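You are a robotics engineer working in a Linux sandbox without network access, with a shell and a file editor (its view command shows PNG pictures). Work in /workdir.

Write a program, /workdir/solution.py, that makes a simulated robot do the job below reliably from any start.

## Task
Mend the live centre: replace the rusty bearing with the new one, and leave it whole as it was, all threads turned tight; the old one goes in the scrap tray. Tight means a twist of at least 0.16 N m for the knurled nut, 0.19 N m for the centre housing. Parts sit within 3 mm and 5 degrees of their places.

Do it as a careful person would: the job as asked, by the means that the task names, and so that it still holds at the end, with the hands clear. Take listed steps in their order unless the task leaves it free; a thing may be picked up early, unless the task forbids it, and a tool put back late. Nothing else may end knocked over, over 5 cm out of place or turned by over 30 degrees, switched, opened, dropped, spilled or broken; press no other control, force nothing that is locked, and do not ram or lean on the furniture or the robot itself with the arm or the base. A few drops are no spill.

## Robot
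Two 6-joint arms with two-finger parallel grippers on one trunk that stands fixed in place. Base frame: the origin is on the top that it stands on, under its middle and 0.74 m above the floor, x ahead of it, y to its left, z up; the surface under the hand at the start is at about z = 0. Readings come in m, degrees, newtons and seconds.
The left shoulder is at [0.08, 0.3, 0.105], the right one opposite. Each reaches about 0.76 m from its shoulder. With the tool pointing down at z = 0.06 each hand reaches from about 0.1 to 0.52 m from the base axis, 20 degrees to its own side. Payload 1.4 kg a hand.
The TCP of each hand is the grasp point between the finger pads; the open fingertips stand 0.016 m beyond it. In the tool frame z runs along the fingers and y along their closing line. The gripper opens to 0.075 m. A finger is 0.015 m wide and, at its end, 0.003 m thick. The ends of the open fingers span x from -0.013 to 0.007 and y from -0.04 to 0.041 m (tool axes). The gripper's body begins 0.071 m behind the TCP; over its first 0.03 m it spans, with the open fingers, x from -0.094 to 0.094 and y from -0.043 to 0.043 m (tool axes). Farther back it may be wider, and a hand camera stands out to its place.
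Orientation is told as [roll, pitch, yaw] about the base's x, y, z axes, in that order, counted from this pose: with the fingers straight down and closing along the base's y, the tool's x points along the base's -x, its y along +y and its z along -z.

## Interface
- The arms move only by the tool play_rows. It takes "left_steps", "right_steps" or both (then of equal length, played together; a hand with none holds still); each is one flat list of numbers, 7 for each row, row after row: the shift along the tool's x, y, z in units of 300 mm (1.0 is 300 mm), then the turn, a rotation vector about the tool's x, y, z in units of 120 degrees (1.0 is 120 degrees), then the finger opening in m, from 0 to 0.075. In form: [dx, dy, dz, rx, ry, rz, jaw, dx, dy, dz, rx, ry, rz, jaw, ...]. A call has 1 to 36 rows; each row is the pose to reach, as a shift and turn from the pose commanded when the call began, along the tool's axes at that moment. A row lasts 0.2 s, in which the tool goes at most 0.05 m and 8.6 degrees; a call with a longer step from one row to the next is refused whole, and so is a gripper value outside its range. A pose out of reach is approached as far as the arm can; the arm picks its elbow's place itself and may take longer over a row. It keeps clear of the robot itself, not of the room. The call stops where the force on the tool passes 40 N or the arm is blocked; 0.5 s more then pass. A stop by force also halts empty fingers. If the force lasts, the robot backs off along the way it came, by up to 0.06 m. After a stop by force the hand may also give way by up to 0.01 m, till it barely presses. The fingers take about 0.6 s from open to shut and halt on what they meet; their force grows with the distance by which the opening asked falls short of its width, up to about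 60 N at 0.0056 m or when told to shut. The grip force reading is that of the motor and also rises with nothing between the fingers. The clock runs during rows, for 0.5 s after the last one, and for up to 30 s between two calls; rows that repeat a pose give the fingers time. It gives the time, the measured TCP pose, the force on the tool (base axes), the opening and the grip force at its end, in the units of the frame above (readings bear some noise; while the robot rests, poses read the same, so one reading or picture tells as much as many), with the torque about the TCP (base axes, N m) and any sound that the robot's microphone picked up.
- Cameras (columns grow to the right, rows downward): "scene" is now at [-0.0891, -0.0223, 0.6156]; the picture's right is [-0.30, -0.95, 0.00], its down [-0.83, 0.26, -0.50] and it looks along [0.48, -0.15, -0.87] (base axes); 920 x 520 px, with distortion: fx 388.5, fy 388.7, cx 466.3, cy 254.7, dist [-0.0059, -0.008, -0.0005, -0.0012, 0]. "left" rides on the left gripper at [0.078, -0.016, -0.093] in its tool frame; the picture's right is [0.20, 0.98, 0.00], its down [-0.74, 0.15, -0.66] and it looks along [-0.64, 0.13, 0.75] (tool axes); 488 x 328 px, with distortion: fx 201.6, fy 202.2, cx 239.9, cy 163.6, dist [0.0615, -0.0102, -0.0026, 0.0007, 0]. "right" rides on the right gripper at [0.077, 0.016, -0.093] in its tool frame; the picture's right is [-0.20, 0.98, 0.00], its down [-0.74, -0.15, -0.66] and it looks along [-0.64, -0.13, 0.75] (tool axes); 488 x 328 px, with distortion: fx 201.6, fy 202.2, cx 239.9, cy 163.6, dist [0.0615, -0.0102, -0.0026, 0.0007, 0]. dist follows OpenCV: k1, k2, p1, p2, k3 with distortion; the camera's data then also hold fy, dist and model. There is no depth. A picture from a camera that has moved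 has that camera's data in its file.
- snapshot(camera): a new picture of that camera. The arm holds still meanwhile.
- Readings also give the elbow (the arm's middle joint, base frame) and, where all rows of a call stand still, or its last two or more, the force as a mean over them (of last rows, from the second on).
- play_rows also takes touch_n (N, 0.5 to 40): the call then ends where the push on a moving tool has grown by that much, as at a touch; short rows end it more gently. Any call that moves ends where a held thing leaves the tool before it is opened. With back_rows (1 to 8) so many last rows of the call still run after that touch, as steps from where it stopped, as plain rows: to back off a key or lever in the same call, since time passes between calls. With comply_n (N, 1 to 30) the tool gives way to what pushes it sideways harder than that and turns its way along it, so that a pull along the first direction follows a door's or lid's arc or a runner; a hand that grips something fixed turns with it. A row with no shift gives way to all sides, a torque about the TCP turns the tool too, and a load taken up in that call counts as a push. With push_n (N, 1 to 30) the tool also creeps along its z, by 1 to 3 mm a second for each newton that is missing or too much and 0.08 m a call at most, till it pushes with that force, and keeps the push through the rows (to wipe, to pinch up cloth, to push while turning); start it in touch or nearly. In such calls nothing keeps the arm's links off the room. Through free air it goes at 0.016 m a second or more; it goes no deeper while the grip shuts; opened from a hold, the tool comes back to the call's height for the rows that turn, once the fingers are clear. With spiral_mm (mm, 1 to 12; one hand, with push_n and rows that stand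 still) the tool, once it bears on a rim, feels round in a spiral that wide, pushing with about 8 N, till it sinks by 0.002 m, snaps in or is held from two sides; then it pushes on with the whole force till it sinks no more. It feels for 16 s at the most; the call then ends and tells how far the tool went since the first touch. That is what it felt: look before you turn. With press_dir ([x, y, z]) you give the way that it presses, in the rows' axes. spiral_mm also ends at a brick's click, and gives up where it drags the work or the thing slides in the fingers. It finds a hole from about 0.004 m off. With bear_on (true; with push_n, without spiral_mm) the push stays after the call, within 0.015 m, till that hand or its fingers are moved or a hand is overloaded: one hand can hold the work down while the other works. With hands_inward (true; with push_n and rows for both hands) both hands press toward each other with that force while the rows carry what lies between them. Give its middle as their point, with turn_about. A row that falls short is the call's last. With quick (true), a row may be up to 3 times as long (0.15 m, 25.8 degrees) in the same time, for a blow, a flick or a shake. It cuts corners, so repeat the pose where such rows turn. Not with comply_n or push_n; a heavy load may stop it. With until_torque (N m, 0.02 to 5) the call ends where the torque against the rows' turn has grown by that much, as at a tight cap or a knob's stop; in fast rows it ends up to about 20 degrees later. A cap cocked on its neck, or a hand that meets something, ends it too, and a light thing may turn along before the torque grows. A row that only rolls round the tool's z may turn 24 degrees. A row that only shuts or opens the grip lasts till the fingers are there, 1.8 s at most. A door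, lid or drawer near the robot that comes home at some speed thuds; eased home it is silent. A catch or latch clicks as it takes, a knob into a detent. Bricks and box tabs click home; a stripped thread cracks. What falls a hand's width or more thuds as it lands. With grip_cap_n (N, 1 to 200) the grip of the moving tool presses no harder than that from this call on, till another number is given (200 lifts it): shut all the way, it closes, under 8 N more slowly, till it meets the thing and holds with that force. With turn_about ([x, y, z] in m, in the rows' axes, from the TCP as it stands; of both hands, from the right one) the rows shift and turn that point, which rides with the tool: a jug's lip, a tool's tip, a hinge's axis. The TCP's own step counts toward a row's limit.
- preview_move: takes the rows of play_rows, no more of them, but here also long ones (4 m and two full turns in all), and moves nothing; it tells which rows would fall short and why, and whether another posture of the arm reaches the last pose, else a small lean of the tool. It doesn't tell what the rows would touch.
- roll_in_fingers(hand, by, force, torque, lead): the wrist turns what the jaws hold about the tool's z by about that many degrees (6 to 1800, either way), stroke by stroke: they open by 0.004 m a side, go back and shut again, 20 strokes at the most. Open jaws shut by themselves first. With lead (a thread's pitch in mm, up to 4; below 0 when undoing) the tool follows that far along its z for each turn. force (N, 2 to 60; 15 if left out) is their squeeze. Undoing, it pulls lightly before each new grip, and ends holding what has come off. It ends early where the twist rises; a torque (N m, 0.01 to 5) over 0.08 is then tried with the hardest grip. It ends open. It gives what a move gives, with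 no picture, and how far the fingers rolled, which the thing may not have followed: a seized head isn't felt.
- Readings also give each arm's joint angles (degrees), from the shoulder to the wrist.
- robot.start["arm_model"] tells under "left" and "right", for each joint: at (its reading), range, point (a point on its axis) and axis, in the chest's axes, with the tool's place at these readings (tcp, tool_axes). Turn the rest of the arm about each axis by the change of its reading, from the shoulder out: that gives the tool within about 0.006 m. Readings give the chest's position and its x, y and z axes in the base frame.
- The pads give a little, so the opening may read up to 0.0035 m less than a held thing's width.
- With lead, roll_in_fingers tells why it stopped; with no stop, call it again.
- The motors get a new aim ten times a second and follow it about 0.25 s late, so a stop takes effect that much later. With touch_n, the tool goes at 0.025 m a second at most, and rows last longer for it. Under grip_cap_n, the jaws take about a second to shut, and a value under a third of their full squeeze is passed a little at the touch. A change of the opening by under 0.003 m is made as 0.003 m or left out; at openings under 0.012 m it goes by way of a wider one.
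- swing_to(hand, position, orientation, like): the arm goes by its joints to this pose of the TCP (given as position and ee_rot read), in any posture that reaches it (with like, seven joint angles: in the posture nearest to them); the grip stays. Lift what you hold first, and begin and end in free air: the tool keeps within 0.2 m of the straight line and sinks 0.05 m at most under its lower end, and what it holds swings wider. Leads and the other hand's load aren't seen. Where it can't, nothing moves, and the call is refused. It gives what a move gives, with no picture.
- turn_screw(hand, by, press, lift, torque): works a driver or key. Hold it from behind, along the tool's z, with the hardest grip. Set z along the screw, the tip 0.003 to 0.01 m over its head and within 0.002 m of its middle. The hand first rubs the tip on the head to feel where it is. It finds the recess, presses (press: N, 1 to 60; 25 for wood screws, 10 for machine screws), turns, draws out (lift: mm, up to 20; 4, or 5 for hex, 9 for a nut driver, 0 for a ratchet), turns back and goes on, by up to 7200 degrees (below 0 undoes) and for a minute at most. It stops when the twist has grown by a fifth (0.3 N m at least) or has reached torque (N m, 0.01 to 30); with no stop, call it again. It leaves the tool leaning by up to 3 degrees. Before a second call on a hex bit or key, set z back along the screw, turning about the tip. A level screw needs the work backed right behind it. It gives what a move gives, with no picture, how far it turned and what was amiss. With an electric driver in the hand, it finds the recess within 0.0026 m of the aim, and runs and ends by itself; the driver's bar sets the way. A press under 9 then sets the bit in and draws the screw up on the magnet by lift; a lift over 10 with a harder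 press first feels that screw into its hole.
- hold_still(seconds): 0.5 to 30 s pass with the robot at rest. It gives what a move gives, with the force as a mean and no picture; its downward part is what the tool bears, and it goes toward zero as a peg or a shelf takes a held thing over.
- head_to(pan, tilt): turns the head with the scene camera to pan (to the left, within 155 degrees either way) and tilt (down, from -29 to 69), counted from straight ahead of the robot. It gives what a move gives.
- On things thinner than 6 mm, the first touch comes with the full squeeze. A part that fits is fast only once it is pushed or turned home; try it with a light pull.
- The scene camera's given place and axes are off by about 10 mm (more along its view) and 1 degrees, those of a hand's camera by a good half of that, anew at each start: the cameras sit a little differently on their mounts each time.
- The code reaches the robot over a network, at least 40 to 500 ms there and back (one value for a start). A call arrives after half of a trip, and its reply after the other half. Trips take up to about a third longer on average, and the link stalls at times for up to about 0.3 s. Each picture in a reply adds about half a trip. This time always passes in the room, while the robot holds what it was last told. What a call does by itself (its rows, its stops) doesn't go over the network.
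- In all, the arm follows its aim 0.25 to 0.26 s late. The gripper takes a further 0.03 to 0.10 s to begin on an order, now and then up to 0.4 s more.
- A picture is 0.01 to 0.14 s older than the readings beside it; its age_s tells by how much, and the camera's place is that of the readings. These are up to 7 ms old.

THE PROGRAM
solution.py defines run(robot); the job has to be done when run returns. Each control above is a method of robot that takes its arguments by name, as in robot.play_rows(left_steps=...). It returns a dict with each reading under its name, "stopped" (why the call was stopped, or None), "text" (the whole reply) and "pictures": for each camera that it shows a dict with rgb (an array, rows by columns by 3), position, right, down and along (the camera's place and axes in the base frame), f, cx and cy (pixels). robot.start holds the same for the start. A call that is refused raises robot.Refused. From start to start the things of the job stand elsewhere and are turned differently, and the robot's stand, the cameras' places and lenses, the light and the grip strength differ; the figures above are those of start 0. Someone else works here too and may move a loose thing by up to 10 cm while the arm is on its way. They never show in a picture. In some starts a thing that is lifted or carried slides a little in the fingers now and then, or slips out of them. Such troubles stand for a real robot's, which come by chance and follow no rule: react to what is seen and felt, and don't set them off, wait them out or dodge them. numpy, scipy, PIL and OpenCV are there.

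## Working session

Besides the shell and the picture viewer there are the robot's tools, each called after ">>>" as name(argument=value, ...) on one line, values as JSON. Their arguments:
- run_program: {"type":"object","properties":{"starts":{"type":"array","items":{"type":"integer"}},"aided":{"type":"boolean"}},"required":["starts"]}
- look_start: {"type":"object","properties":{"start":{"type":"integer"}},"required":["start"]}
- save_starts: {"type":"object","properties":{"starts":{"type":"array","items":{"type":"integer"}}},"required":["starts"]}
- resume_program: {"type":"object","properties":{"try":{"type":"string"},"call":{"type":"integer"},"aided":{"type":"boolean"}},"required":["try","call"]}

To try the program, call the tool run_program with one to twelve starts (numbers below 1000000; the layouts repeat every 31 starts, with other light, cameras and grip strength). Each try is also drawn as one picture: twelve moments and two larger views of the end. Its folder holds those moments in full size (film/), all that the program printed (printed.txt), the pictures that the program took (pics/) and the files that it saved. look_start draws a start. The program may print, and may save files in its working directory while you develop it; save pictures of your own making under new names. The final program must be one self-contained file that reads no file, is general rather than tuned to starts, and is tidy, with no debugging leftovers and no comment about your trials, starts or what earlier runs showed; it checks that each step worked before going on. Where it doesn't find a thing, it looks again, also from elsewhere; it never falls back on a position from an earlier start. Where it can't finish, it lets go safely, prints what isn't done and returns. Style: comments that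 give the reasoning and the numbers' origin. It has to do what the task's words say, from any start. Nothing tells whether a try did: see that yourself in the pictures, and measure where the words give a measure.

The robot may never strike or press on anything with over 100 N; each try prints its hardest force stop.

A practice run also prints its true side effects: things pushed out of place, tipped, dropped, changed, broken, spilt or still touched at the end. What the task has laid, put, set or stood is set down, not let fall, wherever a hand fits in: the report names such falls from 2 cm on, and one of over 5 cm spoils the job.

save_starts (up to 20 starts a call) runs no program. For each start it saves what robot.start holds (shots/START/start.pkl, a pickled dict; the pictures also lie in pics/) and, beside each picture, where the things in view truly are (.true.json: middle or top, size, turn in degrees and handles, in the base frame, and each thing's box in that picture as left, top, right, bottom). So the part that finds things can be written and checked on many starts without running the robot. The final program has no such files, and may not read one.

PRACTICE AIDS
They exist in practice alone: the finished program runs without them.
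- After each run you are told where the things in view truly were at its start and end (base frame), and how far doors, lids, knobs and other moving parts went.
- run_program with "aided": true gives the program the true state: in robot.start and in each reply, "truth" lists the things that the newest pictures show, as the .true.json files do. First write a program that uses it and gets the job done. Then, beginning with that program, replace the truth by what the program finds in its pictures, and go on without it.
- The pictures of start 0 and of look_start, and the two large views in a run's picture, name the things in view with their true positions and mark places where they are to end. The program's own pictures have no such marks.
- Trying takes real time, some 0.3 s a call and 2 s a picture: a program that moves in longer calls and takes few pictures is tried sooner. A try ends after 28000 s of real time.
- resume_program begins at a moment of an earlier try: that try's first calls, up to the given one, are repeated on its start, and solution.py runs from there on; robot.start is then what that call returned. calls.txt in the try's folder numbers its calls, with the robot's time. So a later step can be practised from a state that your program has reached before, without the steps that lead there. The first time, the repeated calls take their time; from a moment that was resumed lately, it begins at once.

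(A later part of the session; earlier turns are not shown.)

```bash
cd /workdir; cat dev/src/e_things.py dev/src/f_bench.py
```

```text
from d_vision import *


# ---------------------------------------------------------------- the things, as measured in pictures

PITCH = 0.0015                              # of both threads
SHAFT_TOP = 0.126
TIP = 0.016                                 # the fingertips stand this far beyond the TCP
PLATE, PLATE_TOP = (0.045, 0.062), 0.010
CLAMP, CLAMP_TOP = (0.026, 0.032), 0.034
TRAY, TRAY_TOP, TRAY_FLOOR = (0.065, 0.050), 0.025, 0.004
LEAFLET, LEAFLET_TOP, LEAFLET_LEAN = (0.210, 0.0755), 0.265, 29.5     # a sheet that leans back over its foot
LEAFLET_HEEL = 0.042                        # the foot goes this much farther back
BORE = 0.008
BEVEL = 0.00015                             # a ring's rounded edges show so far inside its corners


@dataclass(eq=False)
class Part:
    """A ring of the stack.  Its frame is in the middle of its underside."""
    name: str
    radius: float
    height: float
    seat: float                             # the height of its underside when it is in place
    tint: tuple                             # of the band halfway across its top
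    band: tuple = None                      # a polished ring mirrors the table but for this band of its top
    drop: float = 0                         # the band's colour goes so far down the sides
    turns: float = 0                        # of its thread
    turned: float = 0                       # how many of them are undone
    mounted: bool = True                    # on the shaft
    spot: np.ndarray = None                 # where it was last seen on the table
    shift: tuple = (0, 0, 0)                # how far off the axis it seemed to be while it was on it
    sure: bool = True                       # false after a fall, until the fingers have had it again
    weight, taper = 0.0, 0.0

    @property
    def balls(self):
        return np.c_[circle(self.radius - 0.006, self.height / 2, 4), [0.007] * 4]

    @property
    def width(self):
        return 2 * self.radius

    def blocks(self, at):
        return [block(at, radius=self.radius, top=at[2] + self.height)]

    def shape(self, ground=TABLE, on_shaft=False):
        r, h = self.radius, self.height
        inner, outer = self.band or (BORE, r)
        far = 115 if on_shaft else 172      # the shaft hides the far side
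        if self.band:
            edges = [arc(outer, h - self.drop, -75, 75, 12, HUE), arc(outer, h, 95, far, 6, HUE), arc(outer, h, -far, -95, 6, HUE)]
            if inner > BORE + 0.001 or not on_shaft:
                edges.append(arc(inner, h, -75, 75, 7, HUE, (-1, 0)))
            if not on_shaft:
                edges.append(arc(inner, h - self.drop, 110, 250, 6, HUE, (-1, 0)))
        else:
            edges = [arc(r - BEVEL, BEVEL, -80, 80, 14, ground), arc(r - BEVEL, h - BEVEL, -70, 70, 5, ANY),
                     arc(r - BEVEL, h - BEVEL, 95, far, 7, ground), arc(r - BEVEL, h - BEVEL, -far, -95, 7, ground)]
        # A flat top may mirror the dark hand or a lamp, so its lightness says little.
        return Shape(lambda eye: np.vstack(edges), circle((inner + outer) / 2, h, 12, -far, far), self.tint, (0.95, 0.3, 0.15), round=True)


class Housing(Part):
    weight, taper, width = 7.5, 0.008, 0.0237      # the width is the shank's, where it is held
    SHANK, BAND, SHOULDER = 0.011, (0.051, 0.079), 0.093

    @property
    def balls(self):
        return np.array([[0, 0, z, self.radius + 0.003] for z in (0.02, 0.05, 0.08)])

    def blocks(self, at):
        return [block(at, radius=self.radius, top=at[2] + self.SHOULDER), block(at, radius=self.SHANK, top=at[2] + self.height)]

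    def shape(self, ground=TABLE, on_shaft=False):
        r, (low, high) = self.radius, self.BAND

        def outline(eye):
            return np.vstack([flanks(eye, r, low, high, 8, DARK), arc(r, low, -70, 70, 14, DARK, (0, -1)),
                              arc(r, high, -70, 70, 14, DARK, (0, 1)), arc(self.SHANK, self.height, 0, 330, 12, ANY),
                              flanks(eye, self.SHANK, self.SHOULDER + 0.01, self.height, 8, ANY)])
        spots = np.vstack([circle(r, z, 5, -60, 60) for z in (low + 0.007, high - 0.007)])
        return Shape(outline, spots, self.tint, round=True)


def parts():
    """The housing, the rings from the top down as the leaflet shows them, and the new bearing."""
    return [Housing("centre housing", 0.0235, 0.156, 0.046, (-1.0, -0.1, -0.03), turns=3.3),
            Part("knurled nut", 0.0147, 0.012, 0.115, (-0.8, -0.36, -0.09), turns=6.1),
            Part("green seal", 0.014, 0.008, 0.106, (-0.3, -0.47, 0.45)),
            Part("red bearing", 0.016, 0.009, 0.097, (-0.25, 0.38, -0.35), band=(0.0105, 0.0133)),
            Part("distance ring", 0.012, 0.008, 0.089, (-0.9, -0.3, -0.08)),
            Part("thrust race", 0.016, 0.012, 0.077, (-0.1, -0.3, -0.07), band=(0.0082, 0.0158), drop=0.0027),
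            Part("brass spacer", 0.013, 0.014, 0.063, (-0.2, 0.8, 0.22)),
            Part("rusty bearing", 0.0175, 0.011, 0.052, (-0.8, 0.25, -0.1)),
            Part("new bearing", 0.0175, 0.011, 0.052, (-0.2, -0.82, -0.11), band=(0.0106, 0.0148), mounted=False)]


def fixture_outline(eye):
    """The dark plate and the bright top of the clamp, where the live centre does not hide them."""
    column = [block((0, 0), radius=0.026, top=0.14), block((0, 0), radius=0.013, top=0.2)]
    clamp = block((0, 0), CLAMP, 0.002, CLAMP_TOP + 0.001)
    return np.vstack([unhidden(box_outline(eye, PLATE, PLATE_TOP, 0, 16, TABLE), eye, column + [clamp]),
                      unhidden(box_outline(eye, CLAMP, CLAMP_TOP, CLAMP_TOP, 10, LIGHT), eye, column)])


def on_leaflet(across, up):
    """A point of the leaflet's front, whose frame has its y pointing away from the reader."""
    return stack(across * LEAFLET[0], (2 * up - 1) * LEAFLET[1], up * LEAFLET_TOP)


def leaflet_outline(eye):
    edges = [straight(on_leaflet(-1, 0), on_leaflet(1, 0), (0, -1, 0), 24, TABLE, 0.02)]
    for side in (-1, 1):                    # seen from beyond its end, a side stands before the foot
        kind = LIGHT if side * eye[0] > LEAFLET[0] else TABLE
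        edges.append(straight(on_leaflet(side, 0), on_leaflet(side, 0.55), (side, 0, 0), 12, kind))
    return np.vstack(edges)


def feet_outline(eye):
    """The robot's two foot plates, without the stretches that the arms hide."""
    edges = box_outline(eye, FOOT, 0.002, 0.002, 20, TABLE)
    edges = edges[(edges[:, 1] > 0.05) | (edges[:, 0] < -0.03) & (edges[:, 1] < -0.04)]
    edges[:, :2] += (0.06, -0.3)
    return np.vstack([edges, edges * [1, -1, 1, 1, -1, 1, 1, -1, 1, 1]])


def finger_points(opening, side, points):
    """Points of a finger, given in mm with y counted from its pad."""
    return (np.array(points) / 1000 + [0, opening / 2, 0]) * [1, side, 1]


def fingers_outline(opening):
    edges = []
    for side in (-1, 1):
        tip, pad, heel, back, knee, root = finger_points(opening, side, [
            (5.1, 2.8, 16), (5.1, 0, 16), (-7.7, 0, 16), (-42.8, 1.5, -25), (5.1, 7.6, -10.9), (5.1, 21.9, -45)])
        out = np.array([0, side, 0])
        edges += [straight(tip, knee, out, 10, DARK), straight(knee, root, out, 14, DARK), straight(tip, pad, UP, 3, DARK, 0.35),
                  straight(pad, heel, -out, 4, DARK, 0.25), straight(heel, back, -out, 14, DARK)]
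    return np.vstack(edges)


FINGER_HULLS = ([(5, 3, 16), (5, 0, 16), (-8, 0, 16), (5, 7.6, -11), (-43, 1.5, -25), (5, 0, -25)],
                [(5, 7.6, -11), (5, 0, -11), (-43, 1.5, -25), (6, 30, -60), (6, 0, -60), (-60, 3, -60)],
                [(-70, -40, -60), (-70, 20, -60), (10, 20, -60), (10, -40, -60), (20, 20, -100), (20, -40, -100)])
FIXTURE = Shape(fixture_outline, lattice([-0.03, 0, 0.03], [-0.052, 0.052], [PLATE_TOP]) * [0.8, 0.9, 1], (-0.7, -0.37, -0.08))
SCRAP_TRAY = Shape(lambda eye: box_outline(eye, np.subtract(TRAY, 0.0015), TRAY_TOP, 0.002, 10, TABLE),
                   lattice([-0.048, 0, 0.048], [-0.034, 0, 0.034], [0.015]), (-0.3, 0.85, -0.15), (0.5, 0.35, 0.15))
LEAFLET_FRONT = Shape(leaflet_outline, on_leaflet(*lattice(np.linspace(-0.93, 0.93, 8), [0.03, 0.3, 0.65]).T), (0.35, -0.2, -0.05), (0.35, 0.13, 0.08))
from e_things import *


# ---------------------------------------------------------------- the bench: where things are

TIPS_POINT = np.array([-0.001, 0, TIP])     # between the fingertips, in the tool frame
TCP = np.zeros(3)
TILTS = (0, -10, 10, -20, 20, -30, 30)
SURE = 0.5                                  # the least merit of a match that is believed


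class Bench:
    """Knows what stands where, looks for things, and takes the arms past them."""

    def __init__(self, robot):
        self.robot = robot
        self.arms = [Arm(robot, side) for side in ("left", "right")]
        self.parts = parts()
        self.housing, self.nut, *self.rings, self.rusty, self.new = self.parts
        self.fixture = self.tray = self.leaflet = None      # [x, y, z, yaw]
        self.arm = self.helper = self.free = self.wall = None
        self.stowed = set()

    # -- obstacles and ways

    def other(self, arm):
        return self.arms[arm is self.arms[0]]

    def blocks(self, arm, without=()):
        other = self.other(arm)
        found = [*MAST, *(block(a.base, FOOT, 0, FOOT_TOP) for a in self.arms),
                 block(other.base - [0.06, 0], (0.06, 0), 0.065 + arm.berth, 0.7),                 # the folded arm
                 block(other.base + [0.1, 0], (0.12, 0), 0.09, 0.7, bottom=0.35),
                 block(self.fixture, PLATE, 0, PLATE_TOP, self.fixture[3]),
                 block(self.fixture, CLAMP, 0, CLAMP_TOP, self.fixture[3]),
                 block(self.leaflet, LEAFLET, 0, LEAFLET_TOP, self.leaflet[3], LEAFLET_LEAN), self.wall]
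        if self.tray is not None and "tray" not in without:
            found.append(block(self.tray, TRAY, 0, TRAY_TOP, self.tray[3]))
        if "shaft" not in without:
            found += [block(self.fixture, radius=0.022, top=0.052), block(self.fixture, radius=BORE, top=SHAFT_TOP)]
        for part in self.parts:
            at = self.place_of(part)
            if at is not None and part not in without and not (part.mounted and "shaft" in without):
                found += part.blocks(at)
        return found

    def place_of(self, part):
        if any(arm.held is part for arm in self.arms):
            return None
        return self.on_axis(part.seat + part.turned * PITCH) if part.mounted else part.spot

    def on_axis(self, z):
        return np.r_[self.fixture[:2], z]

    def seeming_axis(self, part, z):
        """The plate shows the shaft's top only to 1.5 mm; the threaded parts have shown the rest."""
        return self.on_axis(z) + (part if part is self.housing else self.nut).shift

    def stance(self, arm, points, in_tool, without=(), **options):
        yaw, tilt, room = stances(arm, np.array(points), in_tool, self.blocks(arm, without), **options)
        say(f"  stance yaw_rel {wrap(yaw-arm.bearing_to(np.array(points[0]))):.0f} tilt {tilt:.0f} room {room*1000:.0f}")  #DEV
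        if room < 0:
            raise Trouble("the hand has no room there")
        return yaw, tilt

    def go(self, arm, pose, **options):
        """Takes one arm to a pose, once the other is out of its way."""
        self.stow(self.other(arm))
        self.stowed.discard(arm)
        self.travel(arm, pose, **options)

    def travel(self, arm, pose, **options):
        heavy = arm.held is self.housing    # it would swing in the fingers if it were tipped or hurried
        poses = route(arm, pose, self.blocks(arm), 0.6 if heavy else 1.0, heavy)
        for leg in np.split(poses, [-5] if heavy and len(poses) > 8 else []):   # a halt to feel if it has slid
            done = arm.follow(leg, **options)
            self.check_hold(arm)
            if not done and norm(arm.pose[:3] - leg[-1, :3]) > 0.015:
                raise Trouble("the arm was stopped on its way")

    def check_hold(self, arm):
        if arm.held and not arm.has(arm.held, slid=True):
            raise Trouble(f"the {arm.held.name} slipped out")
        if arm.held is self.housing and abs(arm.opening - arm.pinch) > 0.0009:  # 1 cm along its taper
            raise Trouble("it slid in the fingers")

    def stow(self, *arms):
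        """Folds arms up and back, over their own feet and out of the head camera's view."""
        for arm in (a for a in arms if a not in self.stowed):
            # Never turned outward: there it would hide the table, or meet a wall.
            inward = -np.sign(arm.base[1])
            bearing = inward * np.clip(inward * arm.bearing_to(arm.pose), 0, 15)
            self.travel(arm, np.r_[arm.base + 0.22 * about(2, bearing)[:2, 0], 0.41, bearing, 65], jaw=min(arm.jaw, 0.04), rest=1)
            self.stowed.add(arm)

    # -- pictures

    def head_view(self, picture):
        """The robot's own feet show how the head camera truly sits."""
        view = View(picture)
        view.learn_table(np.vstack([circle(r, 0, 25, -110, 110) for r in (0.07, 0.085, 0.1)]))     # round the mast
        for arm in self.arms:
            for centre, radius in zip(*body(arm, arm.q)):
                view.hide(apply(inverse(view.frame), centre + 0.7 * radius * lattice(*[[-1, 1]] * 3)))
        told = view.frame
        feet = match(view, Shape(feet_outline), lambda x: inverse(told @ nudge(x)), np.zeros(6),
                     [0.008, 0.008, 0.014, 0.014, 0.014, 0.014], gap=4, tries=2500)
        say("  feet", feet)  #DEV
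        if feet.merit > SURE:
            view.frame = told @ nudge(feet.values)
        keep_view(view, "head")  #DEV
        return view

    def head_look(self, pan=0):
        self.robot.head_to(pan=pan, tilt=62)
        return self.head_view(self.robot.snapshot(camera="scene")["pictures"]["scene"])

    def survey(self):
        """A head picture of the whole table."""
        self.stow(*self.arms)
        return self.head_look()

    def look(self, arm):
        picture = self.robot.snapshot(camera=arm.side)["pictures"][arm.side]
        view = View(picture)
        # The joints may have crept since the last reply; the picture tells where they stood.
        arm.take_in(arm.chain.joints(view.frame @ inverse(arm.told_camera)))
        view.frame, to_camera = arm.tool @ arm.camera, inverse(arm.camera)
        for side in (-1, 1):
            for hull in FINGER_HULLS:
                view.hide(apply(to_camera, finger_points(arm.opening, side, hull)))
        view.learn_table(self.free[norm(self.free - view.frame[:3, 3]).argsort()], arm.table)
        arm.table = view.table
        keep_view(view, arm.side)  #DEV
        return view

    def hide_held(self, arm, view):
        if arm.held:
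            corners = np.vstack([circle(arm.held.radius + 0.001, z, 12) for z in (-0.001, arm.held.height + 0.001)])
            view.hide(apply(inverse(arm.camera) @ arm.grasp, corners))

    def find_camera(self, arm, picture, opening):
        """The fingers' outline shows how the hand camera truly sits on the gripper."""
        view, edges = View(picture), fingers_outline(opening)
        told = arm.told_camera = inverse(arm.chain.forward(arm.q)) @ view.frame
        fingers = match(view, Shape(lambda eye: edges), lambda x: inverse(told @ nudge(x)), np.zeros(6),
                        [0.004, 0.004, 0.008, 0.006, 0.006, 0.006], gap=4, tries=3000)
        say("  fingers", arm.side, fingers)  #DEV
        arm.camera, arm.table = told @ nudge(fingers.values), np.median(view.tints, (0, 1))
        return fingers.outline > 0.7

    def sight_fixture(self, arm):
        """Looks, and corrects the arm's joint offsets by where the fixture shows."""
        view = self.look(arm)
        clear = view.open.copy()
        self.hide_held(arm, view)
        fixture = frame(self.fixture[:3], about(2, self.fixture[3]))
        for widen in (1, 5):
            doubt = arm.doubt + np.diag((widen * arm.DRIFT) ** 2)
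            seen = match(view, FIXTURE, lambda e: inverse(arm.placed(arm.q, e) @ arm.camera) @ fixture, arm.steady, doubt,
                         gap=4, tries=500 if arm.calibrated and widen == 1 else 3000)
            if seen.merit > SURE and seen.outline > 0.7:
                before = arm.pose  #DEV
                arm.learn(seen.values, doubt, seen.doubt)
                say("  fixture", str(seen)[:26], arm.error * ([1] * 6 + [1e3] * 3 + [1, 1]), "shift", (arm.pose - before) * [1e3, 1e3, 1e3, 1, 1])  #DEV
                view.frame, view.open = arm.tool @ arm.camera, clear
                return view
            say("  fixture NOT SEEN", seen)  #DEV
        raise Trouble("the fixture does not show in the hand camera")

    def sight_held(self, arm, view):
        """Measures how the held part sits: it may have slid along the pads or swung between them."""
        def fit(guess, doubt, tries):
            seen = match(view, arm.held.shape(ANY), lambda x: inverse(arm.camera) @ guess @ nudge(x), np.zeros(6), doubt, tries=tries)
            say("  held", arm.held.name, seen, tint_of(view, arm.held.shape(ANY), inverse(arm.camera) @ guess @ nudge(seen.values)))  #DEV
            return seen.outline, guess @ nudge(seen.values)     # its colour says little in the hand's shadow

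        heavy = arm.held is self.housing
        share, grasp = fit(arm.taken, [0.003, 0.0005, 0.002, 0.005, 0.07 if heavy else 0.015, 0.001], 1200)
        if share < 0.8 or abs(arm.opening - arm.pinch) > 0.0009:
            wider = fit(arm.grasp, [0.012, 0.001, 0.02, 0.01, 0.15, 0.001] if heavy else [0.005, 0.0005, 0.004, 0.005, 0.15, 0.001], 6000)
            if wider[0] > max(share + 0.1, 0.65):
                share, grasp = wider
                arm.taken = grasp
        if share > 0.65:
            arm.grasp = grasp
        arm.pinch = arm.opening
        say("  grasp", arm.grasp[:3, 3] * 1000, "level at", round(level_tilt(arm), 1))  #DEV
        check_held(arm)  #DEV
        return share > 0.65

    def sight_mounted(self, part, view, rise=0.001):
        """How far from its expected place a part on the shaft shows; None if it does not show there."""
        at, shape = self.place_of(part), part.shape(ANY, on_shaft=True)
        seen = match(view, shape, standing(view), [*at, 0], [0.0015, 0.0015, rise, 1], tries=1000)
        say("  mounted", part.name, seen, "off", (seen.values[:3] - at) * 1000, tint_of(view, shape, standing(view)(seen.values)))  #DEV
        return seen.values[:3] - at if seen.merit > 0.65 and norm(seen.values[:2] - at[:2]) < 0.003 else None

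    # -- finding things

    def map_table(self):
        for arm in self.arms:
            self.find_camera(arm, self.robot.start["pictures"][arm.side], arm.opening)
        # The hands start close to the leaflet, so it is found before they move.
        if not (self.spy_work(self.head_view(self.robot.start["pictures"]["scene"]))
                or any(self.spy_work(self.head_look(pan)) for pan in (0, 25, -25, 50, -50))):
            raise Trouble("the live centre or its leaflet is not to be seen")
        # The plate lies square to the wall, which is somewhere behind the leaflet and both hands.
        out = about(2, self.fixture[3])[:, 0]
        out = out * np.sign(out @ (self.leaflet[:3] - self.fixture[:3]))
        corners = apply(frame(self.leaflet[:3], about(2, self.leaflet[3])), stack([-LEAFLET[0], LEAFLET[0]], LEAFLET[1] + LEAFLET_HEEL, 0))
        depth = max((corners @ out).max(), *((body(arm, arm.q)[0] @ out).max() + 0.06 for arm in self.arms))
        self.wall = block(out * (depth + 0.5), (0.5, 2), 0, 2, self.fixture[3])
        self.arm, self.helper = sorted(self.arms, key=lambda arm: norm(arm.base - self.fixture[:2]))
        view = self.survey()
        self.spy_work(view)
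        # Parts are put only where 45 mm round about is bare table.
        spots = lattice(np.arange(-0.15, 0.5, 0.015), np.arange(-0.75, 0.75, 0.015), [0])
        around = np.vstack([circle(r, 0, 12) for r in (0.01, 0.028, 0.045)])
        self.free = spots[view.sample(view.layers[..., 3], view.project(spots[:, None] + around)).min(1) > 0.55]
        self.spy_tray(view)
        self.spy(self.new, view)

    def spy_work(self, view):
        """Finds the fixture and the leaflet, anywhere in front of the robot."""
        places = lattice(np.arange(-0.15, 0.55, 0.008), np.arange(-0.7, 0.7, 0.008), [0], np.arange(0, 180, 15))
        fixture = sweep(view, FIXTURE, places, [0.004, 0.004, 0.001, 5], gap=2.5)
        places = lattice(np.arange(0.15, 0.65, 0.012), np.arange(-0.5, 0.5, 0.025), [0], np.arange(-170, 11, 4))
        leaflet = sweep(view, LEAFLET_FRONT, places, [0.012, 0.02, 0.001, 3], gap=3.5)
        say("  fixture", fixture, "\n  leaflet", leaflet)  #DEV
        if min(fixture.merit, leaflet.merit) > SURE:
            self.fixture, self.leaflet = fixture.values * [1, 1, 0, 1], leaflet.values * [1, 1, 0, 1]
        return min(fixture.merit, leaflet.merit) > SURE

    def spy_tray(self, view):
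        places = lattice(np.arange(-0.1, 0.65, 0.012), np.arange(-0.75, 0.75, 0.012), [0], np.arange(0, 180, 15))
        seen = sweep(view, SCRAP_TRAY, places, [0.008, 0.008, 0.004, 7], gap=4)
        say("  tray", seen)  #DEV
        if seen.colour > 0.55 and seen.outline > 0.4:
            self.tray = seen.values
            return True
        return False

    def spy(self, part, view):
        """Searches all that a picture shows of the table, but for the places of the other parts."""
        places = lattice(np.arange(-0.2, 0.6, 0.004), np.arange(-0.8, 0.8, 0.004), [0], [0])
        places = places[view.shows(view.project(places[:, :3] + part.height / 2 * UP))]
        for other in self.parts:
            if other is not part and other.spot is not None:
                places = places[norm(places[:, :2] - other.spot[:2]) > 0.02]
        far = view.frame[2, 3] > 0.5
        seen = sweep(view, part.shape(), places, [0.003, 0.003, 0.001, 1], gap=1.5 if far else 2.5)
        say("  spy", part.name, seen, tint_of(view, part.shape(), standing(view)(seen.values)))  #DEV
        if seen.merit > SURE:
            part.spot = seen.values[:3] * [1, 1, 0]
        return seen.merit > SURE

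    def watch(self):
        """Someone may move the housing, the one loose thing that is tall enough to be in the arm's way."""
        part = self.housing
        if part.spot is not None:
            view = self.head_look()
            if view.shows(view.project(part.spot + circle(part.radius, np.mean(part.BAND), 8))).all():
                seen = match(view, part.shape(), standing(view), [*part.spot[:2], 0, 0], [0.007, 0.007, 0.002, 1], gap=2)
                say("  watch", seen)  #DEV
                if seen.merit < SURE:
                    self.spy(part, view)

    def is_bare(self, arm, view, spot):
        """Whether the table is empty for 35 mm round a spot, as far as it shows past the held part."""
        self.hide_held(arm, view)
        pixels = view.project(spot + np.vstack([circle(r, 0, int(r * 1500)) for r in np.arange(0.005, 0.036, 0.005)]))
        table = view.sample(view.layers[..., 3], pixels)[view.shows(pixels)]
        say("  bare", len(table), [int((table < t).sum()) for t in (0.02, 0.05, 0.1, 0.2, 0.3, 0.5)])  #DEV
        return (table < 0.05).sum() < 6     # even half a ring covers more of the 207 points

    def search(self, spy, name, near):
        """Looks with the hand from here, with the head, and with the hand from all over the table."""
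        print(f"Looking for the {name}.")
        for arm in self.arms:
            if arm not in self.stowed and spy(self.look(arm)):
                return
        if spy(self.survey()):
            return
        posts = lattice(np.arange(-0.08, 0.4, 0.14), np.arange(-0.63, 0.7, 0.14), [0.16])
        posts = posts[norm(posts[:, None] - self.free)[:, :].min(1) < 0.175]
        for post in posts[norm(posts[:, :2] - near[:2]).argsort()][:10]:
            try:
                self.go(self.arm, placing(post, TCP, *self.stance(self.arm, [post], TCP, give=20)), rest=1)
            except Trouble:
                continue
            if spy(self.look(self.arm)):
                return
        raise Trouble(f"the {name} is not to be found")

    # -- choosing places

    def free_spots(self, arms, apart):
        """Bare spots within reach, and how far each is from where the arms work with ease."""
        spots = self.free
        for arm in arms:
            spots = spots[np.abs(norm(spots[:, :2] - arm.base) - 0.28) < 0.13]
            spots = spots[distances(spots + 0.001 * UP, self.blocks(arm)).min(1) > apart]
        return spots, sum(np.maximum(np.abs(norm(spots[:, :2] - arm.base) - 0.29) - 0.08, 0)
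                          + 0.003 * np.maximum(np.abs(arm.bearing_to(spots)) - 80, 0) for arm in arms)

    def ring_spots(self, arms, count=1):
        """The handiest free spots: near the fixture, with room to put a ring and take it again."""
        spots, strain = self.free_spots(arms, 0.045)
        cost = norm(spots - self.fixture[:3]) + 3 * strain
        spots, cost = spots[cost.argsort()][:200], np.sort(cost)[:200]
        room = AMPLE
        for arm in arms:
            yaw, _, spare = stances(arm, spots[:, None] + np.outer([0.002, 0.04], UP), TIPS_POINT, self.blocks(arm), yaws=np.arange(-60, 61, 30)).T
            room, cost = np.minimum(room, spare), cost + 0.0007 * np.abs(yaw - arm.bearing_to(spots))
        cost += 8 * (AMPLE - room)
        chosen = []
        for k in cost.argsort():
            if len(chosen) < count and room[k] > 0.005 and all(norm(spots[k] - c) > 0.06 for c in chosen):
                chosen.append(spots[k])
        if not chosen:
            raise Trouble("there is no free place on the table")
        return chosen

    def housing_spot(self, arm, tilt):
        """The housing topples at a touch, so it goes where the arm will keep farthest from it."""
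        held, arm.held = arm.held, None
        ends = self.ring_spots([arm], 7) + [p[:3] for p in (self.tray, self.new.spot) if p is not None]
        ways = np.linspace(self.on_axis(0.16), np.array(ends) + 0.02 * UP, 6)
        poses = stack(*np.moveaxis(ways, -1, 0), arm.bearing_to(ways), 0).reshape(-1, 5)
        swing = stack(*self.on_axis(0.13), arm.bearing_to(self.fixture) + np.linspace(-120, 120, 12), 0)
        centres, radii = body(arm, arm.chain.joints(tool_frame(np.r_[poses, swing])))
        arm.held = held
        spots, strain = self.free_spots([arm], 0.07)
        spare = np.array([(distances(centres, self.housing.blocks(spot)).min(-1) - radii).min(-1) for spot in spots]).clip(max=0.07)
        room = stances(arm, spots[:, None] + np.outer([0, 0.06], UP), arm.grasp[:3, 3], self.blocks(arm), tilts=(tilt,), yaws=np.arange(-40, 41, 20))[:, 2]
        score = 3 * room.clip(max=0.02) + spare.min(1) + 2 * spare.mean(1) - 0.04 * norm(spots - self.fixture[:3]) - 0.3 * strain
        if not len(spots) or room[score.argmax()] < 0:
            raise Trouble("there is no free place for the housing")
        say("  housing spot", spots[score.argmax()], room[score.argmax()], spare[score.argmax()].min())  #DEV
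        return spots[score.argmax()]


def level_tilt(arm):
    """The tilt of the tool at which the held part is level."""
    return float(atand(-arm.grasp[0, 2], -arm.grasp[2, 2]))
```

```bash
cd /workdir; cat dev/src/g_job.py
```

```text
from f_bench import *


# ---------------------------------------------------------------- the job

RING_GRIP, HARD_GRIP = 35, 200              # N; 200 lifts the cap
HOUSING_TILT = 35                           # only tilted so far can the hand lift it over the nut
SHANK_HOLD = 0.119                          # the TCP over the housing's rim, when carrying it
TIGHT = 0.26                                # N m: a third more than the 0.19 that is asked
# A stop comes late, so the grip is set to slip before a thread could strip.  The pads' friction
# is about 0.38, so a grip of F slips at a twist of 0.38 F times the part's width.
SLIP_TWIST = 0.40


class Job(Bench):

    def mend(self):
        self.map_table()
        self.calibrate(self.arm)
        for part in (self.housing, self.nut, *self.rings):
            self.carry(part, self.park)
        self.carry(self.rusty, self.scrap)
        for part in (self.new, *self.rings[::-1], self.nut, self.housing):
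            self.carry(part, self.mount)
        self.stow(*self.arms)

    def calibrate(self, arm):
        """The first look at the fixture is from beside it, as the hand may still be 2 cm off."""
        foot, ahead = self.on_axis(PLATE_TOP), np.array([-0.065, 0, 0.175])
        for yaws in (np.arange(-90, 91, 10), np.arange(30, 111, 10), np.arange(-110, -29, 10)):
            try:
                self.go(arm, placing(foot, ahead, *self.stance(arm, [foot], ahead, tilts=(10, 0, 20, 30), yaws=yaws, give=15)), rest=1)
                return self.sight_fixture(arm)
            except Trouble as trouble:
                print(f"Looking again: {trouble}.")
        raise Trouble("the hand camera does not find the fixture")

    def carry(self, part, put):
        """Takes a part from wherever it is and puts it; after any mishap it starts from what it finds."""
        mishap = False
        self.watch()
        for _ in range(16):
            say(f"=== {part.name}: {put.__name__}")  #DEV
            try:
                if mishap:
                    mishap = False
                    self.recover()
                    self.watch()
                arm = self.scrapper() if put == self.scrap else self.arm
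                if put == self.mount and part.mounted and part.sure:
                    return self.tighten(part) if part.turns else None
                if arm.held is part:
                    put(arm, part)
                    if put != self.mount:
                        return
                elif self.other(arm).held is part:
                    self.park(self.other(arm), part, arm)
                elif part.mounted:
                    self.take_off(part)
                elif part is self.housing:
                    self.take_up_housing()
                else:
                    self.take_up(part, arm)
            except (Trouble, self.robot.Refused) as trouble:
                print(f"{part.name.capitalize()}: {trouble}; trying again.")
                mishap = True
        raise Trouble(f"the {part.name} would not go where it belongs")

    def reaches(self, arm, point, without):
        """The room that a nearly upright hand has at this point of the table."""
        points = point + np.outer([0.002, 0.04], UP)
        return stances(arm, points, TIPS_POINT, self.blocks(arm, without), tilts=TILTS[:5])[2]

    def scrapper(self):
        if self.tray is None:
            return self.arm
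        return max((self.arm, self.helper), key=lambda arm: min(self.reaches(arm, self.tray[:3] + 0.07 * UP, ["tray"]), 0.02))

    def recover(self):
        """Takes stock after a mishap, and draws the hands up and out of the work."""
        for arm in (a for a in self.arms if a not in self.stowed):
            arm.whim = RANDOM.uniform(-35, 35)      # the next try is not to be the same as this one
            part, over_shaft = arm.held, norm((arm.held_at if arm.held else arm.pose)[:2] - self.fixture[:2]) < 0.025
            if part and not arm.has(part, slid=True):       # over the shaft it is taken to have fallen onto that
                part.spot = None if over_shaft else arm.held_at * [1, 1, 0]
                arm.held, part.mounted, part.turned, part.sure = None, over_shaft, part.turns, False
            elif part:
                self.sight_held(arm, self.look(arm))
                if over_shaft and arm.held_at[2] < SHAFT_TOP + 0.008:   # not clear of it: back down it goes
                    self.slide_down(arm, part, arm.pose)
                    arm.held, part.mounted, part.turned, part.sure = None, True, part.turns, False
            if arm.held:
                rise = 0 if over_shaft else 0.04 - arm.held_at[2]
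            else:
                arm.grip(max(arm.jaw, 0.055), load=0)
                round_housing = self.place_of(self.housing) is not None and norm(arm.pose[:2] - self.place_of(self.housing)[:2]) < 0.04
                rise = (self.place_of(self.housing)[2] + 0.19 if round_housing else 0.16 if over_shaft else 0.06) - arm.pose[2]
            if rise > 0.003:
                arm.line(moved(arm.pose, rise * UP), rest=1)

    # -- on the table

    def take_up(self, part, wanted):
        """Takes a ring with the wanted arm, or with the other if that gets at it much better."""
        for _ in range(4):
            if part.spot is None:
                self.search(lambda view: self.spy(part, view), part.name, self.fixture)
            arm = max((wanted, self.other(wanted)), key=lambda arm: min(self.reaches(arm, part.spot, [part]), 0.008))
            if not arm.calibrated:
                self.calibrate(arm)
            yaw, tilt = self.stance(arm, part.spot + np.outer([0.002, 0.03], UP), TIPS_POINT, [part], tilts=TILTS)
            self.go(arm, placing(part.spot + 0.03 * UP, TIPS_POINT, yaw, tilt), jaw=part.width + 0.018, rest=1)
            if self.sight_loose(arm, part):
                break
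        else:
            raise Trouble("it is not where it seemed to be")
        # The fingertips go down onto the table, so that they take the ring by its whole height.
        low = placing(part.spot, TIPS_POINT, yaw, tilt)
        arm.settle(moved(low, 0.008 * UP), within=0.0025)
        if arm.touch_down(low) > 0.007:
            raise Trouble("a finger came down on something")
        self.take(arm, part, np.r_[part.spot[:2], apply(arm.tool, TIPS_POINT[None])[0, 2] - 0.002])
        arm.line(moved(arm.pose, 0.03 * UP))
        self.check_hold(arm)

    def sight_loose(self, arm, part):
        """Finds a part under the hand; tells whether it is near enough to take from here."""
        view, expected = self.look(arm), part.spot
        seen = match(view, part.shape(), standing(view), [*expected[:2], 0, 0], [0.007, 0.007, 0.0015, 1], gap=3, tries=1000)
        say("  loose", part.name, seen, "off", (seen.values[:3] - expected) * 1000, tint_of(view, part.shape(), standing(view)(seen.values)))  #DEV
        if seen.merit > SURE:
            part.spot = seen.values[:3]
            return norm(part.spot[:2] - expected[:2]) < 0.012
        self.search(lambda view: self.spy(part, view), part.name, expected)
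        return False

    def take_up_housing(self):
        arm, part = self.arm, self.housing
        for _ in range(4):
            yaw, tilt = self.stance(arm, part.spot + np.outer([SHANK_HOLD, SHANK_HOLD + 0.06], UP), TCP, [part], tilts=(HOUSING_TILT,))
            self.go(arm, placing(part.spot + (part.height + 0.035) * UP, TCP, yaw, 15), jaw=0.06, rest=1)
            if self.sight_loose(arm, part):
                break
        else:
            raise Trouble("it is not where it seemed to be")
        for _ in range(2):
            arm.settle(placing(part.spot + SHANK_HOLD * UP, TCP, yaw, tilt))
            if not self.sight_loose(arm, part):
                raise Trouble("it is not between the fingers")
            if norm(arm.pose[:2] - part.spot[:2]) < 0.0025:
                break
        self.take(arm, part, part.spot)
        arm.line(moved(arm.pose, 0.04 * UP), step=0.012, load=part.weight, rest=1)
        self.check_hold(arm)

    def take(self, arm, part, at):
        """Shuts the fingers on a part that stands at that place."""
        arm.grip(0.0, grip_cap_n=HARD_GRIP if part is self.housing else RING_GRIP)
        if not arm.has(part):
            raise Trouble(f"the fingers shut to {arm.opening * 1000:.0f} mm, which is not its width")
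        arm.grasp = inverse(arm.tool) @ frame(at, about(2, arm.pose[3]))
        arm.grasp[1, 3] = 0                 # the fingers centre it
        arm.held, arm.taken, arm.pinch = part, arm.grasp, arm.opening
        part.spot, part.mounted, part.sure = None, False, True

    def park(self, arm, part, taker=None):
        """Puts a part on the table, where the taker (if it is the other arm) can get at it too."""
        for _ in range(4):
            if part is self.housing:
                spot, tilts = self.housing_spot(arm, level_tilt(arm)), (level_tilt(arm),)
            else:
                spot, tilts = self.ring_spots({arm, taker or arm})[0], (level_tilt(arm), *TILTS)
            yaw, tilt = self.stance(arm, spot + np.outer([0.002, 0.06], UP), arm.grasp[:3, 3], tilts=tilts)
            self.go(arm, placing(spot + 0.06 * UP, arm.grasp[:3, 3], yaw, tilt), rest=1)
            view = self.look(arm)
            self.sight_held(arm, view)
            if part is self.housing:
                tilt = level_tilt(arm)
                break
            if self.is_bare(arm, view, spot):
                break
            self.free = self.free[norm(self.free - spot) > 0.04]        # something has been put there
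        self.set_down(arm, part, spot, yaw, tilt)

    def scrap(self, arm, part):
        for _ in range(4):
            if self.tray is None:
                self.search(self.spy_tray, "scrap tray", self.fixture)
            floor = self.tray[:3] + TRAY_FLOOR * UP
            yaw, tilt = self.stance(arm, floor + np.outer([0.005, 0.11], UP), arm.grasp[:3, 3], ["tray"], tilts=(level_tilt(arm), *TILTS))
            self.go(arm, placing(floor + 0.11 * UP, arm.grasp[:3, 3], yaw, tilt), rest=1)
            expected, view = self.tray, self.look(arm)
            if not self.spy_tray(view):
                self.search(self.spy_tray, "scrap tray", expected)
            elif norm(self.tray[:2] - expected[:2]) < 0.02:
                return self.set_down(arm, part, self.tray[:3] + TRAY_FLOOR * UP, yaw, tilt)
        raise Trouble("the tray is not where it seemed to be")

    def set_down(self, arm, part, spot, yaw, tilt):
        askew = part.radius * abs(sind(tilt - level_tilt(arm)))
        low = placing(spot + askew * UP, arm.grasp[:3, 3], yaw, tilt)
        arm.line(moved(low, 0.014 * UP), rest=1)
        if part is self.housing:
            # Pushed down, it would tip with the soft wrist; so the arm only ceases to bear it.  That lowers it by 8 mm.
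            arm.line(moved(low, 0.006 * UP), step=0.004, rest=1)
            say("  before unloading", (arm.pose - low)[:3] * 1000)  #DEV
            arm.line(moved(low, 0.004 * UP), load=0, rest=2)
            over = arm.pose[2] - low[2]
            say("  unloaded", (arm.pose - low)[:3] * 1000)  #DEV
        else:
            over = arm.touch_down(low, 0.022)
        self.check_hold(arm)
        if over > (0.014 if part is self.rusty else 0.009):     # the tray's height is less well known
            self.free = self.free[norm(self.free - spot) > 0.04]
            arm.line(moved(arm.pose, 0.03 * UP), load=part.weight)
            raise Trouble("it came down on something")
        part.spot = arm.held_at - askew * UP
        if part is self.rusty:              # fingers that open on the tray's floor would drag it
            arm.line(moved(arm.pose, 0.002 * UP), rest=1)
        self.let_go(arm, part.height + 0.035 - SHANK_HOLD if part is self.housing else 0.035)

    def let_go(self, arm, rise):
        part, arm.held = arm.held, None
        arm.grip(part.width + (0.035 if part is self.housing else 0.014), load=0)
        if rise:
            arm.line(moved(arm.pose, rise * UP))

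    # -- on the shaft

    def over_shaft(self, part):
        """The pose from which the fingers go straight down round a part on the shaft."""
        arm = self.arm
        if part is self.housing:
            heights = part.seat + SHANK_HOLD + np.array([0, 0.1])
            yaw, _ = self.stance(arm, [self.on_axis(z) for z in heights], TCP, ["shaft"], tilts=(HOUSING_TILT,))
            return np.r_[self.on_axis(0.237), yaw, 15]
        yaw, tilt = self.stance(arm, [self.on_axis(part.seat), self.on_axis(0.135)], TIPS_POINT, ["shaft"], give=5)
        return placing(self.on_axis(0.142), TIPS_POINT, yaw, tilt)

    def take_off(self, part):
        arm, above = self.arm, self.over_shaft(part)
        self.go(arm, above, jaw=0.06 if part is self.housing else 0.05)
        if part is self.nut:
            self.wind_off(part)
        else:
            self.lift_off(part, above)
        arm.line(placing(self.seeming_axis(part, SHAFT_TOP + 0.014), arm.grasp[:3, 3], *self.level_pose(arm)[3:]), step=0.015)
        self.check_hold(arm)

    def level_pose(self, arm):
        return np.r_[arm.pose[:4], level_tilt(arm)]

    def lift_off(self, part, above):
        """Takes a ring, or unscrews and takes the housing, and lifts it a little to feel that it is free."""
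        arm, raise_by = self.arm, 0.0
        for _ in range(7):
            if part.turned < part.turns:
                self.unscrew(part, part.turns + 0.25)
                part.turned = part.turns
            at = self.place_of(part)
            if part is self.housing:
                hold = placing(at + SHANK_HOLD * UP, TCP, above[3], HOUSING_TILT)
                arm.grip(0.05)
                arm.line(np.r_[arm.pose[:3], above[3], arm.pose[4]])
            else:                           # the tips stay just clear of the ring below, which may be wider
                hold = placing(at + (0.0025 + raise_by) * UP, TIPS_POINT, *above[3:])
            arm.line(hold, jaw=max(arm.jaw, 0.05), rest=1)
            if part is self.housing:        # tilted so far, the camera looks over the fixture
                shift = self.sight_mounted(part, self.look(arm), 0.002)
                part.shift = part.shift if shift is None else shift
                at, hold = at + part.shift, moved(hold, part.shift)
            else:
                self.sight_fixture(arm)
            arm.settle(hold)
            try:
                self.take(arm, part, at)
            except Trouble:                 # too wide is the ring below, too narrow the bare shaft
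                raise_by += 0.002 if arm.opening > part.width else -0.002
                if raise_by < -0.003 and not part.sure:
                    part.mounted = False
                    raise Trouble("it is not on the shaft") from None
                arm.grip(0.05)
                continue
            # A thread catches again at the least turn forward, so it is turned back as it is lifted.
            lifted = moved(hold, 0.009 * UP, yaw=15 if part.turns else 0)
            arm.line(lifted, step=0.003, load=part.weight, rest=1)
            self.check_hold(arm)
            if lifted[2] - arm.pose[2] < 0.005:
                return
            arm.held, part.mounted, part.turned = None, True, max(part.turns - 0.5, 0)
            arm.grip(0.05, load=0)
        raise Trouble("it does not come off")

    def wind_off(self, part):
        """A nut that is let go at the end of its thread may spring off, so its last strokes pull it."""
        arm = self.arm
        low, high, tilt = self.unscrew(part, part.turns - 0.45)
        while part.turned < 2 * part.turns:
            self.wind(part, low, tilt)
            at = self.place_of(part)
            self.take(arm, part, at)
            arm.line(moved(arm.pose, 0.008 * UP), step=0.004)
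            turned = self.turn(part, high, tilt, 0.008, pace=15, rest=1)
            self.check_hold(arm)
            say("  pulled", (arm.held_at - at) * 1000)  #DEV
            if arm.held_at[2] - at[2] > 0.005 + turned * PITCH / 2:
                return
            arm.held, part.mounted = None, True
            arm.grip(0.05)
        raise Trouble("it does not come off")

    def mount(self, arm, part):
        # Where it strikes the shaft's end, the next tries go round about what the camera says.
        for aside in np.r_[np.zeros((2, 3)), circle(0.1 * part.radius, 0, 3), circle(0.18 * part.radius, 0, 5)]:
            level = self.hover(arm, part)
            if level is None:
                break
            arm.plumb(arm.grasp[:3, 3], self.seeming_axis(part, SHAFT_TOP) + aside, 0.006 if part is self.nut else 0.01)
            self.check_hold(arm)
            say("  dipped to", (arm.held_at - self.seeming_axis(part, SHAFT_TOP)) * 1000)  #DEV
            if self.start_thread(arm) if part is self.nut else (
                    arm.held_at[2] < self.seeming_axis(part, SHAFT_TOP - 0.004)[2] and self.slide_down(arm, part, level)):
                part.mounted, part.turned = True, part.turns
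                return self.let_go(arm, 0 if part.turns else SHAFT_TOP + 0.016 + TIP - arm.pose[2])
            print(f"The {part.name} did not go on; trying again.")
            arm.line(moved(level, 0.002 * UP, yaw=10 if part.turns else 0), step=0.012)
            self.check_hold(arm)
        self.park(arm, part)                # it sits badly in the fingers, and is taken afresh

    def hover(self, arm, part):
        """Holds a part 9 mm over the shaft; gives the pose that has it level there, if there is one."""
        for _ in range(3):
            tilt = level_tilt(arm) if abs(level_tilt(arm)) > 2 else 0
            ends = [self.seeming_axis(part, z) for z in (part.seat + part.turns * PITCH, SHAFT_TOP + 0.009)]
            try:
                level = placing(ends[1], arm.grasp[:3, 3], *self.stance(arm, ends, arm.grasp[:3, 3], ["shaft"], tilts=(tilt,), give=4))
            except Trouble:
                return None
            above = placing(ends[1], arm.grasp[:3, 3], level[3], tilt + 2.5)    # the shoulder's dip takes that back
            if norm(arm.pose[:2] - self.fixture[:2]) > 0.03:
                self.go(arm, moved(above, 0.006 * UP))
            arm.line(above, rest=2)
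            self.check_hold(arm)
            self.sight_held(arm, self.look(arm) if part is self.housing else self.sight_fixture(arm))
            off = arm.held_at - ends[1]
            if norm(off[:2]) < 0.005 and abs(off[2]) < 0.0035 and abs(level_tilt(arm) - tilt) < 3:
                break
        return placing(ends[1], arm.grasp[:3, 3], *level[3:])

    def slide_down(self, arm, part, level):
        """Lowers a part that is round the shaft; tells whether it has got to its seat."""
        def at(z):
            return placing(self.seeming_axis(part, z), arm.grasp[:3, 3], *level[3:])

        seat = part.seat + part.turns * PITCH
        # Short stages keep the push small if it jams: the arm gives about 1 mm for each newton.
        for z in np.arange(arm.held_at[2] - 0.018, seat + 0.004, -0.02):
            arm.line(at(z), step=0.008, rest=1)
            self.check_hold(arm)
            say(f"  stage {z:.3f} residual {(arm.pose-at(z))[:3]*1000}")  #DEV
            if arm.pose[2] - at(z)[2] > 0.007:
                return False
        over = arm.touch_down(at(seat), 0.012)
        self.check_hold(arm)
        return over < 0.005

    def start_thread(self, arm):
        """Turns the nut forward under the push that it has; if it has caught, a light pull does not lift it."""
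        arm.line(moved(arm.pose, -0.003 * UP, yaw=-45))
        low = arm.pose
        arm.line(moved(low, 0.007 * UP), rest=1)
        self.check_hold(arm)
        say(f"  pull: rose {(arm.pose[2]-low[2])*1000:.1f}")  #DEV
        return arm.pose[2] - low[2] < 0.004

    # -- threads

    def hold_height(self, part):
        """The TCP's height for turning: low on the housing's shank, on nearly all of the nut."""
        return part.seat + np.clip(part.turned, 0, part.turns) * PITCH + (0.114 if part is self.housing else 0.001 + TIP)

    def swing(self, part):
        """The widest clear range of yaw for turning a part, and the tilt for it."""
        arm, yaws, best = self.arm, np.arange(-125, 126, 5), (0, 0, 0, 0)
        heights = self.hold_height(part) + PITCH * (np.array([[0], [part.turns + 1]]) - part.turned)
        for tilt in (0, 8, 16, 24) if part is self.housing else (0,):
            poses = stack(*self.fixture[:2], heights, arm.bearing_to(self.fixture) + yaws, tilt)
            clear = (clearance(arm, poses, self.blocks(arm, ["shaft"]), give=0.5) > 0.008).all(0)
            for run in np.split(np.arange(len(yaws)), np.flatnonzero(np.diff(clear)) + 1):
                if clear[run[0]]:
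                    best = max(best, (yaws[run[-1]] - yaws[run[0]] - 2 * tilt, yaws[run[0]], yaws[run[-1]], tilt))
        say("  swing", best)  #DEV
        if best[0] < 20:
            raise Trouble("the hand has no room to turn it")
        return best[1:]

    def sweep_to(self, part, yaw, tilt, rise=0.0, pace=23):
        """Rows that turn the hand about the shaft, to a yaw that is counted from the arm's line."""
        here, bearing = self.arm.pose, self.arm.bearing_to(self.fixture)
        there = np.r_[self.on_axis(self.hold_height(part) + rise), bearing + yaw, tilt]
        here[3] = bearing + wrap(here[3] - bearing)
        n = int(norm((there - here)[3:]) / pace + norm((there - here)[:3]) / 0.02) + 1
        return here + np.r_[np.arange(1, n), n - 0.25, n][:, None] / n * (there - here)

    def wind(self, part, yaw, tilt):
        """Opens the fingers and turns them back round the part."""
        arm, rows = self.arm, self.sweep_to(part, yaw, tilt)
        arm.follow(rows, jaw=part.width + 0.018, rest=1)
        say("  wound off", (arm.pose - rows[-1])[:3] * 1000)  #DEV
        arm.settle(rows[-1], 0.004)

    def turn(self, part, yaw, tilt, rise=0.0, pace=23, **options):
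        """Turns the gripped part; gives the turns that the hand made."""
        arm, bearing = self.arm, self.arm.bearing_to(self.fixture)
        first, before = wrap(arm.pose[3] - bearing), part.turned
        part.turned += (yaw - first) / 360
        rows = self.sweep_to(part, yaw, tilt, rise, pace)
        rows[:, :3] = rows[-1, :3]          # on the axis from the first row on
        done = arm.follow(rows, **options)
        turned = wrap(arm.pose[3] - bearing) - first
        part.turned = before + (turned - np.clip(turned, -3, 3)) / 360      # 3 degrees go in wind-up
        say(f"  stroke turned {part.turned:.2f} by {turned:.0f}", arm.stopped)  #DEV
        if not arm.has(part) or not done and "torque" not in arm.stopped:
            raise Trouble("the fingers lost it in turning")
        return part.turned - before

    def stroke(self, part, first, last, tilt, grip, **options):
        """Winds to the first yaw, grips and turns to the last; tells whether the twist stopped it."""
        self.wind(part, first, tilt)
        self.arm.grip(0.0, grip_cap_n=grip)
        if not self.arm.has(part):
            raise Trouble("the fingers missed it")
        self.turn(part, last, tilt, **options)
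        return "torque" in self.arm.stopped

    def reach_round(self, part):
        """Lowers the open fingers round a threaded part and looks; gives the picture."""
        arm = self.arm
        if norm(arm.pose[:2] - self.fixture[:2]) > 0.02:
            self.go(arm, self.over_shaft(part), jaw=0.055)
        low, high, tilt = self.swing(part)
        yaw = arm.bearing_to(self.fixture) + np.clip(0, low, high)
        arm.line(np.r_[self.on_axis(self.hold_height(part)), yaw, tilt], jaw=max(arm.jaw, 0.05), rest=1)
        return self.sight_fixture(arm)

    def unscrew(self, part, until):
        """Undoes a thread up to so many turns; gives the swing."""
        view, (low, high, tilt) = self.reach_round(part), self.swing(part)
        if part is self.nut and part.turned == 0:
            shift = self.sight_mounted(part, view)
            part.shift = part.shift if shift is None else shift
        while part.turned < until - 0.05:
            self.stroke(part, max(low, high - 360 * (until - part.turned) - 3), high, tilt, HARD_GRIP)
        return low, high, tilt

    def tighten(self, part):
        """Runs a part down until the twist stops the hand, and then once more in a slow stroke."""
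        self.reach_round(part)
        arm, (low, high, tilt) = self.arm, self.swing(part)
        grip = SLIP_TWIST / (0.38 * part.width) + 3     # the grip comes out 3 N under its cap
        middle, tight = (low + high) / 2, False
        for _ in range(int((part.turned + 2.5) * 360 / (high - low)) + 1):      # a thread may catch late
            tight = (self.stroke(part, high, low, tilt, grip * (1.3 if part.turned < -1 else 1), until_torque=TIGHT)
                     and self.stroke(part, min(middle + 20, high), max(middle - 20, low), tilt, grip, pace=3, until_torque=TIGHT))
            if tight:
                break
        part.turned = max(part.turned, 0) if tight else part.turns
        arm.grip(0.05)
        view = self.reach_round(part)
        if part is self.nut and tight:      # the housing's outline is too faint to tell its height so finely
            shift = self.sight_mounted(part, view, 0.002)
            part.turned += 0 if shift is None else (shift[2] - part.shift[2]) / PITCH
        if not tight or part.turned > 1.7:  # 2.5 mm short of its seat
            part.sure = False
            raise Trouble("it sticks on its thread" if tight else "it turns without getting tight")
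        part.turned = 0
        arm.line(np.r_[self.on_axis(0.237 if part is self.housing else 0.158), arm.pose[3:]])
        print(f"The {part.name} is tight.")

    def give_up(self, trouble):
        print(f"Not done: {trouble}.")
        for step in (self.recover, lambda: [self.park(arm, arm.held) for arm in self.arms if arm.held], lambda: self.stow(*self.arms)):
            try:
                step()
            except (Trouble, self.robot.Refused) as further:
                print(f"In letting go: {further}.")


def run(robot):
    job = Job(robot)
    try:
        job.mend()
        print("The live centre is mended.")
    except (Trouble, robot.Refused) as trouble:
        job.give_up(trouble)
```

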